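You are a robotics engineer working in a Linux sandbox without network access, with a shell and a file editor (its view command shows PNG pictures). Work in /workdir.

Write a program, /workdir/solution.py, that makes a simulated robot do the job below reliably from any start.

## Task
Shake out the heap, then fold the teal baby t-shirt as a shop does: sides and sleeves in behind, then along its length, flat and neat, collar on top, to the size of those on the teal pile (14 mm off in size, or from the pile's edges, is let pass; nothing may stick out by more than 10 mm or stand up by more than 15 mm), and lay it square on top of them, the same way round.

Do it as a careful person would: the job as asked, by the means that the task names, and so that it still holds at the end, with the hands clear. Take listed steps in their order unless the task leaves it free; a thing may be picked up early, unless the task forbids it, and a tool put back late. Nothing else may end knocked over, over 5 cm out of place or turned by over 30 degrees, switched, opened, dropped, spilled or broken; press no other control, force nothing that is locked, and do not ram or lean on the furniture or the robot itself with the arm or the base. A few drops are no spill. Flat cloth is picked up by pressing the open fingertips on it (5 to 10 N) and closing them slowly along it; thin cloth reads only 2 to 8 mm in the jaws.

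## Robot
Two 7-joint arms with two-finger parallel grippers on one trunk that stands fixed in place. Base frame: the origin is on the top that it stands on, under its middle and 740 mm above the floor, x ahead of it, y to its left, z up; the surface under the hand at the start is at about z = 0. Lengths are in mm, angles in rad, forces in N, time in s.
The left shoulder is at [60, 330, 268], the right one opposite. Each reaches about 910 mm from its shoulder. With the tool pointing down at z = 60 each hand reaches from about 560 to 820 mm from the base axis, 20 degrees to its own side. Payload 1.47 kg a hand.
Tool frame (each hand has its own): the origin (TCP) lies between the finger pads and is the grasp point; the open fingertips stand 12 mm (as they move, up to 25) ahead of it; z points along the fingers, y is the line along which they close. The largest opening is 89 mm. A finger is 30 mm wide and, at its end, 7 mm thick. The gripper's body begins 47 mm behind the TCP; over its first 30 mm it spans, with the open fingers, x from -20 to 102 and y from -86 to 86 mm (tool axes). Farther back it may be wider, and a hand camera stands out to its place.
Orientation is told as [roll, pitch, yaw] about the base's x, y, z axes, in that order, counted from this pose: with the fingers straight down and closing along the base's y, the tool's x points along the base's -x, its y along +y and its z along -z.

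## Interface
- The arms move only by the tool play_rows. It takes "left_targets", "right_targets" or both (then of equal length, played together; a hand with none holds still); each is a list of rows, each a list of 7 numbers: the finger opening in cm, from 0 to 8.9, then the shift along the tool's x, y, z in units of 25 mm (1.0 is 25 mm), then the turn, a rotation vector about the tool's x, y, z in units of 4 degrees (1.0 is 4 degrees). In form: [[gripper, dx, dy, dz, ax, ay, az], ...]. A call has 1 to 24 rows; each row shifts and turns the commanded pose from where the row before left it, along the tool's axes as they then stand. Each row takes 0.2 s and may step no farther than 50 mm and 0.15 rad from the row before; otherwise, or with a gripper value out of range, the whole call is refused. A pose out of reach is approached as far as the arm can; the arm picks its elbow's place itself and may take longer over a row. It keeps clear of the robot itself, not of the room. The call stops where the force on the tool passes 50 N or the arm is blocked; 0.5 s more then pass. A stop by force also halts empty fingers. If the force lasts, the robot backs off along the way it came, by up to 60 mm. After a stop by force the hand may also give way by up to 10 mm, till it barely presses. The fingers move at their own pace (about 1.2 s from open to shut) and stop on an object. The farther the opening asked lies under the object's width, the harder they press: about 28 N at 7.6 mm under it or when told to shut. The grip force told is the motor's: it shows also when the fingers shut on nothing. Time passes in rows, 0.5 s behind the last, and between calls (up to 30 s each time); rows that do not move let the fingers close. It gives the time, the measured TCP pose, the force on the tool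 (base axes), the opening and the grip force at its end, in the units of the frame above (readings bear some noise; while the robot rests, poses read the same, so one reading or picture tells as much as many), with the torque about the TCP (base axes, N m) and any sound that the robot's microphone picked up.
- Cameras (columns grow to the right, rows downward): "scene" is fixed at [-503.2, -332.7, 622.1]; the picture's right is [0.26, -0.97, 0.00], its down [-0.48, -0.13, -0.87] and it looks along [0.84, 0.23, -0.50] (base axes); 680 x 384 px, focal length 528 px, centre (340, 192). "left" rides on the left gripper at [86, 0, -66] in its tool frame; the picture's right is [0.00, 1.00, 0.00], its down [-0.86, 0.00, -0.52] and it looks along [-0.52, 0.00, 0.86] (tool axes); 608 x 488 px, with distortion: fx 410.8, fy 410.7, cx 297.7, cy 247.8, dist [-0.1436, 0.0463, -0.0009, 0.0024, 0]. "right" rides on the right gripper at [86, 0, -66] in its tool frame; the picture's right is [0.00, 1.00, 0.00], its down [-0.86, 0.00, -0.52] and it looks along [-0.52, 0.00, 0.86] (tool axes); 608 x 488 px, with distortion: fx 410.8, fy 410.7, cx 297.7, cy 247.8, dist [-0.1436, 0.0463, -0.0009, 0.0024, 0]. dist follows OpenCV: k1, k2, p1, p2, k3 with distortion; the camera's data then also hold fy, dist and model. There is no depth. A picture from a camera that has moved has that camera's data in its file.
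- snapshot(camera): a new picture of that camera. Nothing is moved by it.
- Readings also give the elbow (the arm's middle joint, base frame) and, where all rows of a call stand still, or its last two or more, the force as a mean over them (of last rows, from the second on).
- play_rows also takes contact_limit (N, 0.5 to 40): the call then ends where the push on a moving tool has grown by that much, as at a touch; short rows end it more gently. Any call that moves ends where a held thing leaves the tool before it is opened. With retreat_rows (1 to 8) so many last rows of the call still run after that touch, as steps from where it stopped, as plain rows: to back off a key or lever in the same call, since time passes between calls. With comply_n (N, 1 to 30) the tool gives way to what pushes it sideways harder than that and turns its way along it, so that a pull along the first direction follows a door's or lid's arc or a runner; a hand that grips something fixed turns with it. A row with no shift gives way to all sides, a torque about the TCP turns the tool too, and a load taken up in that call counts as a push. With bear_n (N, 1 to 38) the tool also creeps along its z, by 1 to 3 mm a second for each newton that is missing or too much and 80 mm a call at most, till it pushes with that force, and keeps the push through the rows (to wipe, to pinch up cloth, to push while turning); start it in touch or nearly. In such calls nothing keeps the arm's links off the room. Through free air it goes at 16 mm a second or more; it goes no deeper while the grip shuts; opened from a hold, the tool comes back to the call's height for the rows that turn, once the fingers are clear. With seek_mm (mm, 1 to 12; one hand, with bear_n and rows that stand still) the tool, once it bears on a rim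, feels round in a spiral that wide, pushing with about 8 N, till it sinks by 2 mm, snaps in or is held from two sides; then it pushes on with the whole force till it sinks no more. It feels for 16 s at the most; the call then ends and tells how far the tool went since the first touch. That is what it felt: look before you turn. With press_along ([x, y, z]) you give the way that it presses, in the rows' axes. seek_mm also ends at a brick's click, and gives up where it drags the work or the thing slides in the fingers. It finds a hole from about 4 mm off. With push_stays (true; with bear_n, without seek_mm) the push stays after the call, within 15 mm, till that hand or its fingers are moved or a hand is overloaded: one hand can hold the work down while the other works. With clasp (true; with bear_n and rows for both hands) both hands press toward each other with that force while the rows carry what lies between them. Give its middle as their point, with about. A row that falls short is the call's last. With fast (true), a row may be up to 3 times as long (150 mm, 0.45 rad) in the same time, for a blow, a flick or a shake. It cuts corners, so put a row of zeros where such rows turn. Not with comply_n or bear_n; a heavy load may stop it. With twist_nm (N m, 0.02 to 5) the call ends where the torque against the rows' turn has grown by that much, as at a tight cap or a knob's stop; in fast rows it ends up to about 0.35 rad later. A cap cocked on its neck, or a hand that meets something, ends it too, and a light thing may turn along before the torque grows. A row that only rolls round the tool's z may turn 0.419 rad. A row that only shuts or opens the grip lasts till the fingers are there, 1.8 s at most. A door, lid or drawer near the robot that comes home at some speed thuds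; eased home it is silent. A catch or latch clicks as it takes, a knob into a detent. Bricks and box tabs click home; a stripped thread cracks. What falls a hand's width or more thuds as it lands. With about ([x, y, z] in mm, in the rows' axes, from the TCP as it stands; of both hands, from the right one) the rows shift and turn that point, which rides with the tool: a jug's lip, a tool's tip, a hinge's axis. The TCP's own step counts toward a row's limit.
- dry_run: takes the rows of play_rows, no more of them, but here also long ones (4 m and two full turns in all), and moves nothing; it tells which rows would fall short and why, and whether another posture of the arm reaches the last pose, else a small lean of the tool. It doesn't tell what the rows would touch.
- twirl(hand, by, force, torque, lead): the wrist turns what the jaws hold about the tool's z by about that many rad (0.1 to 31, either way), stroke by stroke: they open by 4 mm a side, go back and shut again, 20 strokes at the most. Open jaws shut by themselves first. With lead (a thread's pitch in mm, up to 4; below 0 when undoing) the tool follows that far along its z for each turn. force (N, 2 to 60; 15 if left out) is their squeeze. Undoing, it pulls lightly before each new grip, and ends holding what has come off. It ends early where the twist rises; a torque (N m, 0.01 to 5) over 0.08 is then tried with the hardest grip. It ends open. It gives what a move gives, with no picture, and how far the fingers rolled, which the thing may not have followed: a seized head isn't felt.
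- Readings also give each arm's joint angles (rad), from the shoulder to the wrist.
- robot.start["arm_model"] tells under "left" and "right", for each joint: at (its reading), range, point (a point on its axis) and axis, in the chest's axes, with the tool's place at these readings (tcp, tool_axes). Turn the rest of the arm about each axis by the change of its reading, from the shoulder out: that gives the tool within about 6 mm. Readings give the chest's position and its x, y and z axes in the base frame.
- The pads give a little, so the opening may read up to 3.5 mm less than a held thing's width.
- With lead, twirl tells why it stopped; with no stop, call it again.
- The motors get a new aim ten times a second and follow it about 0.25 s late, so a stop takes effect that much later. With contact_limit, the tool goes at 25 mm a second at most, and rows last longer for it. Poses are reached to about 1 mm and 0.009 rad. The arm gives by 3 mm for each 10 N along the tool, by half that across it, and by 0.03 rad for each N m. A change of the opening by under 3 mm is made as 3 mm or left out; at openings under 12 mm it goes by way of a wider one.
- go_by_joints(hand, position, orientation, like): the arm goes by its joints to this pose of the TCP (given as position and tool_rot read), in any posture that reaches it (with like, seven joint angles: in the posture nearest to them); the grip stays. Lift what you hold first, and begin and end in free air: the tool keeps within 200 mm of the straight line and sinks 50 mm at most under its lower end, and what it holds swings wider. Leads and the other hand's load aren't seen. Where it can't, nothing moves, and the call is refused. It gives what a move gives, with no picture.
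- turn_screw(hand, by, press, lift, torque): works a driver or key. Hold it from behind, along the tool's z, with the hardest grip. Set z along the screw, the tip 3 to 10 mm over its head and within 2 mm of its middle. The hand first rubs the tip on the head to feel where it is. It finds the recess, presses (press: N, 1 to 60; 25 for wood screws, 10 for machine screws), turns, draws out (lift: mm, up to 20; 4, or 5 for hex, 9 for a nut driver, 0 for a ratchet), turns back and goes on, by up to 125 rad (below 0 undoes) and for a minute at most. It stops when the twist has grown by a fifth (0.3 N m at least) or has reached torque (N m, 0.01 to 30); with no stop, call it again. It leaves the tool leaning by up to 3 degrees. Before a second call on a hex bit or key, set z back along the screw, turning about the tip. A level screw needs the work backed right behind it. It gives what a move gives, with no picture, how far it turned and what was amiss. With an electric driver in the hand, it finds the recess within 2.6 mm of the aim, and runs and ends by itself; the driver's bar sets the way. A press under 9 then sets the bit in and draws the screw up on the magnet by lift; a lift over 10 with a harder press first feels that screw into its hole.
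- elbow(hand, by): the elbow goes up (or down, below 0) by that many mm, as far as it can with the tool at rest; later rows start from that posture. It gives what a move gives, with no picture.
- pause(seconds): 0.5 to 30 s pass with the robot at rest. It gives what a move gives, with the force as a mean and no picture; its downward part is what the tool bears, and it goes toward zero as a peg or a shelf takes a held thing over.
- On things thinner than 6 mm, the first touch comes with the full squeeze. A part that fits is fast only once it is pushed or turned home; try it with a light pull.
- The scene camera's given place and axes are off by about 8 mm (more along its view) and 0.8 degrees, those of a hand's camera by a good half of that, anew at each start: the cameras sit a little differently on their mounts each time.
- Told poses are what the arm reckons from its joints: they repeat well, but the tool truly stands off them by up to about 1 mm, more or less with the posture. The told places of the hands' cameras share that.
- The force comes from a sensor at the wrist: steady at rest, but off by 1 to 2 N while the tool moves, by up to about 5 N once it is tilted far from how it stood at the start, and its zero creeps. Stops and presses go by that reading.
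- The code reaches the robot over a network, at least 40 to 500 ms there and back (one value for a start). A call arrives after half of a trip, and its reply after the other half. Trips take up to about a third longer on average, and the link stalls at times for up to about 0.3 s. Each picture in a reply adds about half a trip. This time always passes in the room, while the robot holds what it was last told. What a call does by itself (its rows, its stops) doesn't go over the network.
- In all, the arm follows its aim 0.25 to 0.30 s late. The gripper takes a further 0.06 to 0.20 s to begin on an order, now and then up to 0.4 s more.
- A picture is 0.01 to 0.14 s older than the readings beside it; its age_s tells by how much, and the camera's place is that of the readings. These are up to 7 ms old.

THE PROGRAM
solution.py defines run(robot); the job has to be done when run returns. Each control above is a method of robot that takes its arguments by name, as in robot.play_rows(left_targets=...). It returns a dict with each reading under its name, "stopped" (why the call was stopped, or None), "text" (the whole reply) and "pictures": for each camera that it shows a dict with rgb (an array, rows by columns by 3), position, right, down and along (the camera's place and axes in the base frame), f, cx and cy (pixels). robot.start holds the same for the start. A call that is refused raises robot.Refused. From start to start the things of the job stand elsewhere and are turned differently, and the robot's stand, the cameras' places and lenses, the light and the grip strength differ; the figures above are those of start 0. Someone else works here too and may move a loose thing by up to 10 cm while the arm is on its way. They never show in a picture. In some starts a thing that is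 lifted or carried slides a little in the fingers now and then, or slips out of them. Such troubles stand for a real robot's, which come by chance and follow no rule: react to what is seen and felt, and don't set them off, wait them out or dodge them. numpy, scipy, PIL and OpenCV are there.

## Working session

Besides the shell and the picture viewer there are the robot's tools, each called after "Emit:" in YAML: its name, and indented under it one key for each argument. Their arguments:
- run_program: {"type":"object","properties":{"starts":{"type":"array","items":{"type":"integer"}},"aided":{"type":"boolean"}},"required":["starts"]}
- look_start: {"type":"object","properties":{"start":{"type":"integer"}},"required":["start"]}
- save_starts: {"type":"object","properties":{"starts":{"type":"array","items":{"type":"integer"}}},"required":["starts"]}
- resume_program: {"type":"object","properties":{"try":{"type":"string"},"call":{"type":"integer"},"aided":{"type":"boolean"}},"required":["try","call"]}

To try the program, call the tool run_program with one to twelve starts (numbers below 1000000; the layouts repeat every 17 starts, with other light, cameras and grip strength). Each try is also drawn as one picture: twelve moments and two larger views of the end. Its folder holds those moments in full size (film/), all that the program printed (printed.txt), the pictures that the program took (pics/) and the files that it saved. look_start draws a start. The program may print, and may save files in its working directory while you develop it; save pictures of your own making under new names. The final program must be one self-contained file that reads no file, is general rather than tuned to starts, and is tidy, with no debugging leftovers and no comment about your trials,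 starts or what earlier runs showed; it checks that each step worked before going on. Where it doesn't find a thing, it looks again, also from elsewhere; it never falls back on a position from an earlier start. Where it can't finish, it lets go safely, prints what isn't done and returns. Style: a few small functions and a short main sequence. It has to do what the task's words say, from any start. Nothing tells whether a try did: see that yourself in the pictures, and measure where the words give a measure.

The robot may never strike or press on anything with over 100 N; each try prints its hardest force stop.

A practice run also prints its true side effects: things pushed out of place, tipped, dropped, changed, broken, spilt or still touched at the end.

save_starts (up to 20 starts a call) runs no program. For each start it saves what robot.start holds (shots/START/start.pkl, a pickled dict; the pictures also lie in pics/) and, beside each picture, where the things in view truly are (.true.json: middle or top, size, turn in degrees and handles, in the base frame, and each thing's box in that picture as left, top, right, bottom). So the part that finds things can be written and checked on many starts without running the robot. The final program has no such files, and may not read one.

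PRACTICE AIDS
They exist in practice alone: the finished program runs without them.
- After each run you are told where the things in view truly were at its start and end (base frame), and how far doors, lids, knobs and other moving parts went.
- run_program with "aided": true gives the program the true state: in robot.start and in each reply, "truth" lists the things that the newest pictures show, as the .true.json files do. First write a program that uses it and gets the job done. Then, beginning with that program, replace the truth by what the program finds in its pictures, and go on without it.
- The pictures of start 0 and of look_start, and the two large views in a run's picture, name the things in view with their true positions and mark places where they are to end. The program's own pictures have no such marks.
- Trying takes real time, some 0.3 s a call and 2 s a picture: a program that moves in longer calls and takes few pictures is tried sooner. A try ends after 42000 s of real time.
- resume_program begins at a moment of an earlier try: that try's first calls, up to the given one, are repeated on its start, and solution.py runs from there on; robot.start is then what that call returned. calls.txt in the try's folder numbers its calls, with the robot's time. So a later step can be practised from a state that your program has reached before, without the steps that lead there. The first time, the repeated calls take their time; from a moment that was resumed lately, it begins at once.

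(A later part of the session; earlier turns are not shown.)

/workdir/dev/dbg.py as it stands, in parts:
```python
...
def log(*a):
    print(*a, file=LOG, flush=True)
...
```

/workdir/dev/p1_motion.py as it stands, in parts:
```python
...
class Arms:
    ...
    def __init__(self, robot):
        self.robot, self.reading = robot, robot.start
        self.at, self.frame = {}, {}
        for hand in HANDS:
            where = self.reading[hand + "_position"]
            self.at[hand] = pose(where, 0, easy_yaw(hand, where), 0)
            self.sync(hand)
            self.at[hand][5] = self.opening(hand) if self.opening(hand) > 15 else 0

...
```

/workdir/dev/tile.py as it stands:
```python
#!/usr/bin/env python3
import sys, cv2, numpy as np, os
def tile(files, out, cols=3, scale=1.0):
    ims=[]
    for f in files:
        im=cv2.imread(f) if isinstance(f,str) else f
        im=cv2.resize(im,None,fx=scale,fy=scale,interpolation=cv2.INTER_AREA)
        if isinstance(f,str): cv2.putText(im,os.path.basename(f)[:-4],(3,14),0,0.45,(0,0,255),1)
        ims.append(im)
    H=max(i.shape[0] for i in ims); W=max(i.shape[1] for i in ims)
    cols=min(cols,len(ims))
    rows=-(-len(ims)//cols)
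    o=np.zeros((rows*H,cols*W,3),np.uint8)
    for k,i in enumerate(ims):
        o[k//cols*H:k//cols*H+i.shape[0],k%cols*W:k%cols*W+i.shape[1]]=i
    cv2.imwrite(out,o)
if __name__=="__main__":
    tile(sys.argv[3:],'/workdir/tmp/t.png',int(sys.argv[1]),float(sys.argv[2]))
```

View /workdir/tmp/t.png

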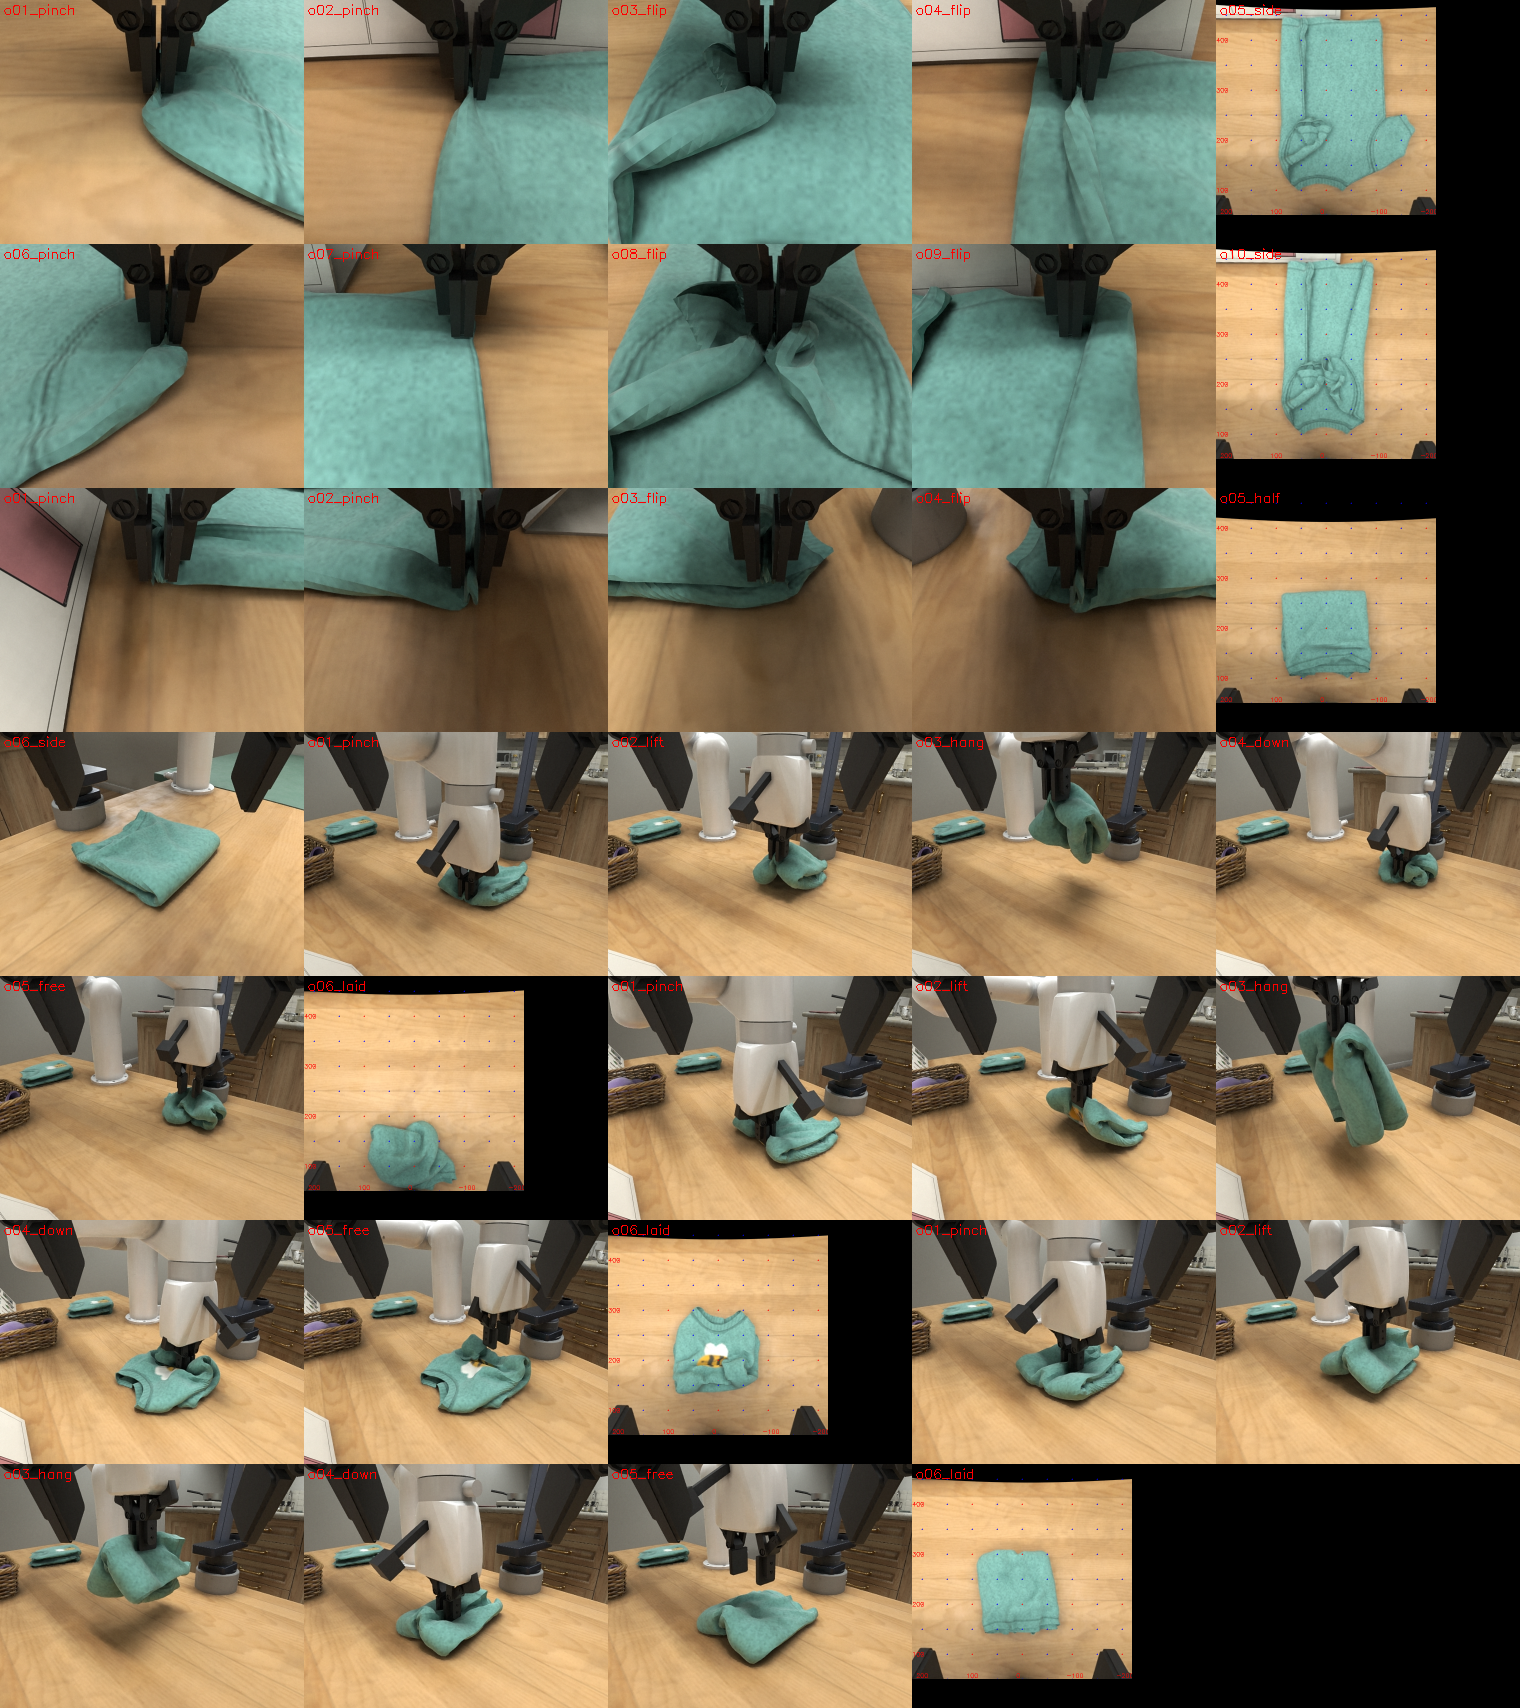

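```bash
cd /workdir && cat > dev/p2_vision.py <<'E'


# ---------------------------------------------------------------- seeing

def project(picture, points):
    """Pixel places of points in the base frame."""
    rays = (points - picture["position"]) @ camera_axes(picture)
    x, y = rays[..., 0] / rays[..., 2], rays[..., 1] / rays[..., 2]
    k1, k2, p1, p2, _ = picture["dist"]
    r2 = x * x + y * y
    scale = np.where((rays[..., 2] > 1) & (r2 < 1.5), 1 + k1 * r2 + k2 * r2 * r2, 1e3)
    u = picture["cx"] + picture["f"] * (x * scale + 2 * p1 * x * y + p2 * (r2 + 2 * x * x))
    v = picture["cy"] + picture["fy"] * (y * scale + 2 * p2 * x * y + p1 * (r2 + 2 * y * y))
    return u.astype(np.float32), v.astype(np.float32)


def camera_axes(picture):
    return np.array([picture[name] for name in ("right", "down", "along")]).T


def remounted(picture, error):
    """The picture with its camera shifted and turned by `error`, given in the camera's axes."""
    axes = camera_axes(picture)
    right, down, along = (axes @ Rotation.from_rotvec(error[3:], degrees=True).as_matrix()).T
    return dict(picture, position=picture["position"] + axes @ error[:3], right=right, down=down, along=along)


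class TopView:
    """A picture redrawn on the level z, one pixel to the mm: pixel = (x, y) - origin."""

    def __init__(self, picture, centre, z=2.0, half=330):
        self.picture, self.origin = picture, np.round(centre[:2]) - half
        x, y = np.meshgrid(*(self.origin[:, None] + np.arange(2 * half)))
        u, v = project(picture, np.dstack([x, y, np.full(x.shape, z)]))
        rgb = np.ascontiguousarray(picture["rgb"])
        self.rgb = cv2.remap(rgb, u, v, cv2.INTER_LINEAR)
        fingers = cv2.blur(rgb.max(2), (5, 5)) < 55
        fingers[:rgb.shape[0] * 2 // 3] = False
        clear = ~grow(opened(fingers, 5), 6)
        self.seen = grow(cv2.remap(clear.astype(np.uint8), u, v, cv2.INTER_NEAREST), -2)
        smooth = cv2.GaussianBlur(self.rgb.astype(np.float32), (0, 0), 1.2)
        self.light = smooth.mean(2)
        red, green, blue = np.moveaxis(smooth / (3 * self.light[..., None] + 15), 2, 0)
        self.greenness, self.yellowness = green - red, (red + green) / 2 - blue
        self.teal = self.seen & (self.greenness > 0.035)

    def grain(self):
        """Local contrast, free of shading."""
        level = np.log(self.light + 10)
        return level - cv2.GaussianBlur(level, (0, 0), 6)

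    def bare_table(self):
        rough = cv2.blur(np.abs(self.grain()), (13, 13)) > 0.05
        return opened(self.seen & (self.greenness < -0.035) & (self.yellowness > 0.04) & ~rough, 8)


def grow(mask, by):
    """Widen a mask by some mm, or shrink it if `by` is negative."""
    disc = cv2.getStructuringElement(cv2.MORPH_ELLIPSE, (2 * abs(by) + 1,) * 2)
    return (cv2.dilate if by > 0 else cv2.erode)(mask.astype(np.uint8), disc) > 0


def opened(mask, by):
    return grow(grow(mask, -by), by)


def mount_error(pictures, centre):
    """Find how a hand's camera sits on its mount, so that the table agrees in all its pictures."""
    error = np.zeros(6)
    for _ in range(2):
        views = [TopView(remounted(p, error), centre) for p in pictures]
        layers = [(v.grain(), grow(v.bare_table(), -26)) for v in views]
        pairs = [(a, b, matches(*layers[a], *layers[b])) for a in range(len(views)) for b in range(a)]
        pairs = [(views[a].picture, views[b].picture, m + np.tile(views[0].origin, 2)) for a, b, m in pairs if len(m)]

        def misfit(change):
            gaps = [landing(a, m[:, :2], change) - landing(b, m[:, 2:], change) for a, b, m in pairs]
            return np.concatenate([g.ravel() for g in gaps] + [(error + change) / np.repeat([4, 0.5], 3)])

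        error = error + least_squares(misfit, np.zeros(6), loss="cauchy").x
    return error


def matches(first, first_ok, second, second_ok, size=24, reach=22):
    """Places (x1, y1, x2, y2) at which the same patch of wood shows in two top views."""
    found, edge = [], size + reach
    for y, x in np.argwhere((first_ok & second_ok)[edge:-edge:20, edge:-edge:20]) * 20 + edge:
        score = cv2.matchTemplate(second[y - edge:y + edge, x - edge:x + edge],
                                  first[y - size:y + size, x - size:x + size], cv2.TM_CCOEFF_NORMED)
        _, best, _, (dx, dy) = cv2.minMaxLoc(score)
        if best > 0.45:
            found.append([x, y, x + dx - reach, y + dy - reach])
    return np.array(found, float)


def landing(picture, places, change):
    """Where the rays through these places on the table land once the camera is remounted."""
    moved = remounted(picture, change)
    rays = (np.c_[places, np.zeros(len(places))] - picture["position"]) @ camera_axes(picture) @ camera_axes(moved).T
    return (moved["position"] - rays * moved["position"][2] / rays[:, 2:])[:, :2]
E
sed -i 's/views = \[TopView(remounted(p, error), centre) for p in pictures\]/views = [TopView(remounted(p, error), centre, 0) for p in pictures]/' dev/p2_vision.py
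cat > dev/t_cal.py <<'E'
import pickle,sys,time
exec(open('/workdir/dev/p1_motion.py').read()+open('/workdir/dev/p2_vision.py').read())
sys.path.insert(0,'/workdir/dev')
from tile import tile
np.set_printoptions(precision=2,suppress=True)
ims=[]
for s in (0,2,4,6,7,16):
    P=pickle.load(open(f'/workdir/runs/017_start{s}/pics.pkl','rb'))
    V={}
    for h,c in (('left',(250,100)),('right',(250,-400))):
        pics=[p[1] for p in P if p[0]==h]
        t=time.time()
        e=mount_error(pics,np.array(c))
        print(s,h,e,mount_error(pics[:3],np.array(c)),mount_error([pics[i] for i in (1,3,4)],np.array(c)),round(time.time()-t,1))
        V[h]=(pics,e)
    for k in (0,1):
        a=TopView(remounted(V['left'][0][4],V['left'][1]*k),np.array([250,-150]),0)
        b=TopView(remounted(V['right'][0][3],V['right'][1]*k),np.array([250,-150]),0)
        m=matches(a.grain(),grow(a.bare_table(),-26),b.grain(),grow(b.bare_table(),-26))
        print('   cross',k,len(m),np.median(m[:,2:]-m[:,:2],0) if len(m) else '')
    v=TopView(V['left'][0][0],np.array([250,100]))
    im=v.rgb[...,::-1].copy(); im[v.bare_table()]//=2; im[~v.seen]=(255,0,255); im[v.teal]=(255,255,0)
    ims.append(im.transpose(1,0,2)[::-1,::-1].copy())
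tile(ims,'/workdir/tmp/t.png',3,0.6)
E
python3 dev/t_cal.py
```

```text
0 left [  1.7   -6.56 -10.42   0.2   -0.09   0.32] [ 2.07 -7.32 -9.85  0.1  -0.07 -0.06] [ 1.61 -6.36 -9.99  0.22 -0.1   0.31] 7.0
0 right [-0.28 -0.95  1.13  0.14 -0.02 -0.1 ] [-0.34 -1.03  1.78  0.14 -0.03 -0.1 ] [ 0.01 -0.84  0.89  0.16 -0.04 -0.11] 4.6
   cross 0 147 [ 9. -6.]
   cross 1 168 [0. 1.]
2 left [  0.06   3.   -13.03   0.16  -0.08  -0.06] [ -0.03   2.26 -12.93   0.05  -0.03  -0.34] [  0.25   2.78 -12.44   0.14  -0.12  -0.09] 6.0
2 right [ 2.83  0.18 -3.36  0.07 -0.25 -0.31] [ 3.14  0.49 -2.56  0.15 -0.24 -0.51] [ 2.87  0.8  -3.51  0.13 -0.26 -0.25] 5.9
   cross 0 115 [ 0. -5.]
   cross 1 120 [1. 1.]
4 left [ -1.77  -2.56 -14.31   0.44   0.33   0.01] [ -0.96  -3.33 -12.73   0.36   0.44  -0.88] [ -0.6   -4.   -12.63   0.24   0.14   0.23] 7.4
4 right [ 0.32  3.66  3.25  0.4   0.27 -0.1 ] [ 0.7   5.45  3.31  0.6   0.32 -0.58] [ 1.24  2.28  2.84  0.25  0.17 -0.07] 2.2
   cross 0 42 [11. -6.]
   cross 1 54 [-1.  0.]
6 left [-1.51 -1.3  -1.66 -0.13 -0.09  0.2 ] [-1.95 -1.92 -1.11 -0.22 -0.01 -0.04] [-1.25 -1.24 -1.42 -0.11 -0.12  0.15] 7.5
6 right [ 2.41  0.01 -6.77  0.18 -0.32  0.47] [ 2.32  0.04 -6.88  0.17 -0.34  0.55] [ 2.57  0.03 -6.85  0.18 -0.35  0.48] 4.0
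   cross 0 148 [0. 0.]
   cross 1 152 [1. 1.]
7 left [-1.58  2.    1.03 -0.13 -0.06  0.3 ] [-2.21  1.89  2.33 -0.1   0.03  0.22] [-0.73  1.96  1.09 -0.14 -0.15  0.32] 7.5
7 right [-1.72  1.83  6.71  0.33  0.08 -0.13] [-1.73  1.5   6.64  0.29  0.07 -0.04] [-1.62  0.85  7.03  0.2   0.06 -0.15] 4.2
   cross 0 153 [-5.  3.]
   cross 1 152 [-2.  0.]
16 left [-2.15 -2.08  1.1  -0.19  1.03  0.02] [-2.02 -1.75 -0.2  -0.18  0.99  0.11] [-2.   -1.74  1.39 -0.14  1.01 -0.01] 7.4
16 right [-0.37  0.04  9.63  0.2   0.01  0.32] [-0.37  0.77  9.52  0.28  0.03  0.21] [ 0.52 -0.21  9.57  0.17 -0.1   0.31] 5.2
   cross 0 154 [ -0.5 -10. ]
   cross 1 161 [-1. -2.]
```

View /workdir/tmp/t.png

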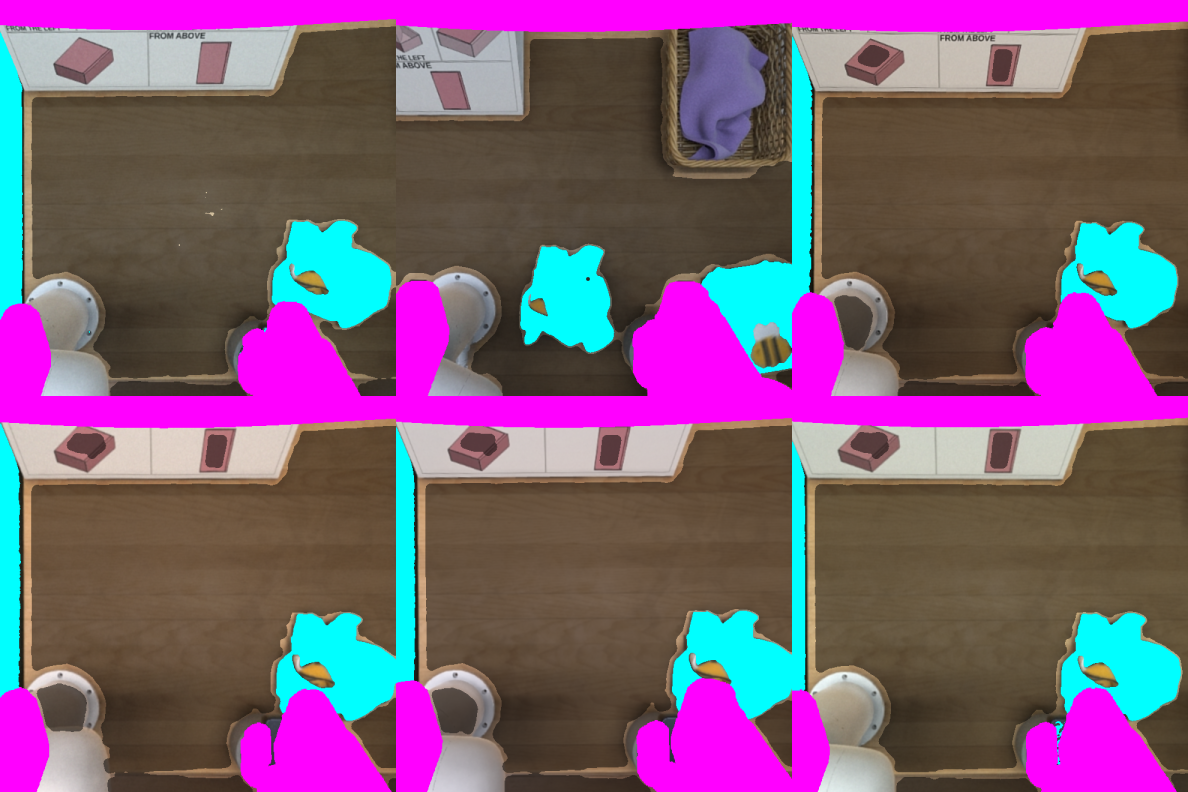

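```bash
cd /workdir && cat > dev/t_flat.py <<'E'
import sys,json,glob
exec(open('/workdir/dev/p1_motion.py').read()+open('/workdir/dev/p2_vision.py').read())
im=cv2.imread('/workdir/runs/009_start3/o02_flat.png')
print(im.shape)
f=cv2.GaussianBlur(im.astype(np.float32),(0,0),1.2)
m=((f[...,1]-f[...,2])/(f.sum(2)+15)>0.035).astype(np.uint8)
c=max(cv2.findContours(m,cv2.RETR_EXTERNAL,cv2.CHAIN_APPROX_NONE)[0],key=cv2.contourArea)
a=cv2.approxPolyDP(c,2.5,True)[:,0]
print(np.c_[520-a[:,1],320-a[:,0]].tolist())
cv2.imwrite('/workdir/tmp/t.png',np.hstack([cv2.imread('/workdir/runs/009_start3/o01_two.png'),im]))
E
python3 dev/t_flat.py; cat dev/e6.py; cat dev/e5.py | tail -25
```

```text
(520, 640, 3)
[[436, 123], [418, 128], [249, 128], [245, 130], [246, 142], [238, 151], [235, 171], [230, 179], [176, 152], [166, 143], [145, 112], [119, 57], [105, 40], [115, 0], [109, -28], [99, -47], [116, -69], [145, -133], [171, -166], [226, -183], [248, -172], [245, -136], [250, -133], [413, -128], [442, -120], [437, -38], [447, 4], [439, 56]]
def run(robot):
    b = Bot(robot)
    t0 = time.time()
    b.go(left=([280, 150, 200], tool(90)), right=([280, -150, 200], tool(270)))
    pinch(b, 35, 1, left=([272, 98], 90), right=([272, -118], 270))
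    Rl, Rr = tool(90), tool(270)
    W = 108
    b.go(left=([200, W, 250], Rl), right=([200, -W, 250], Rr))
    b.go(left=([130, W, 420], Rl), right=([130, -W, 420], Rr)); b.show()
    keep(b, "scene", "two", False)
    P = [[115, 420], [110, 380], [110, 355]] + list(np.linspace([110, 355], [415, 32], 13)[1:])
    both(b, [([x, W, z], [x, -W, z]) for x, z in P], Rl, Rr)
    b.show()
    b.jaws(left=30, right=30)
    b.go(left=([415, W, 120], Rl), right=([415, -W, 120], Rr))
    top(b, "flat")
    print("real", time.time() - t0)
    b.go(right=([250, 110, 400], tool(200)))
    P = [[250, 110, 400]] * 2 + [[250, 110, 365]] + [list(p) for p in np.linspace([250, 110, 365], [250, -210, 40], 12)[1:]]
    b.play({"right": [(np.array(p), tool(200)) for p in P]})
    b.go(left=look_at([230, 30, 0], 450, 180, 0))
    keep(b, "left", "laid")
    c = np.array(b.T["own_corners"]); m = np.array(b.T["centre"])
    s = c[3]; d = (np.array(b.T["neck"]) - s)[:2]; d /= np.linalg.norm(d)
    p = s[:2] + 12 * d
    yaw = near_yaw("left", p, np.degrees(np.arctan2(d[1], d[0])))
    pinch(b, 35, 1, left=(p, yaw))
    yl = near_yaw("left", p, 90); 
    b.go(left=([p[0], p[1], 200], tool(yaw)), right=([250, -150, 200], tool(200)))
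    W = 155
    x0, x1 = [(390, 130), (110, 400)][v % 2]
    b.go(left=([x0, W, 380], tool(yl)), right=([x0, -W, 380], tool(270)))
    keep(b, "scene", "two", False)
    top = 290
    P = [[x0, 380]] * 2 + [[x0, 335], [x0, top]] + list(np.linspace([x0, top], [x1, 32], 10)[1:])
    b.play({"left": [(np.array([x, W, z]), tool(yl)) for x, z in P], "right": [(np.array([x, -W, z]), tool(270)) for x, z in P]})
    b.show()
    b.jaws(left=40, right=40)
    b.go(left=([x1, W, 120], tool(yl)), right=([x1, -W, 120], tool(270)))
    b.go(left=look_at([260, 0, 0], 480, 180, 0), right=([280, -400, 300], tool(200)))
    keep(b, "left", "flat")
    print("real", time.time() - t0)Traceback (most recent call last):
  File "/workdir/dev/t_flat.py", line 10, in <module>
    cv2.imwrite('/workdir/tmp/t.png',np.hstack([cv2.imread('/workdir/runs/009_start3/o01_two.png'),im]))
                                     ~~~~~~~~~^^^^^^^^^^^^^^^^^^^^^^^^^^^^^^^^^^^^^^^^^^^^^^^^^^^^^^^^^
    return _nx.concatenate(arrs, 1, dtype=dtype, casting=casting)
           ~~~~~~~~~~~~~~~^^^^^^^^^^^^^^^^^^^^^^^^^^^^^^^^^^^^^^^
ValueError: all the input array dimensions except for the concatenation axis must match exactly, but along dimension 0, the array at index 0 has size 384 and the array at index 1 has size 520
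```

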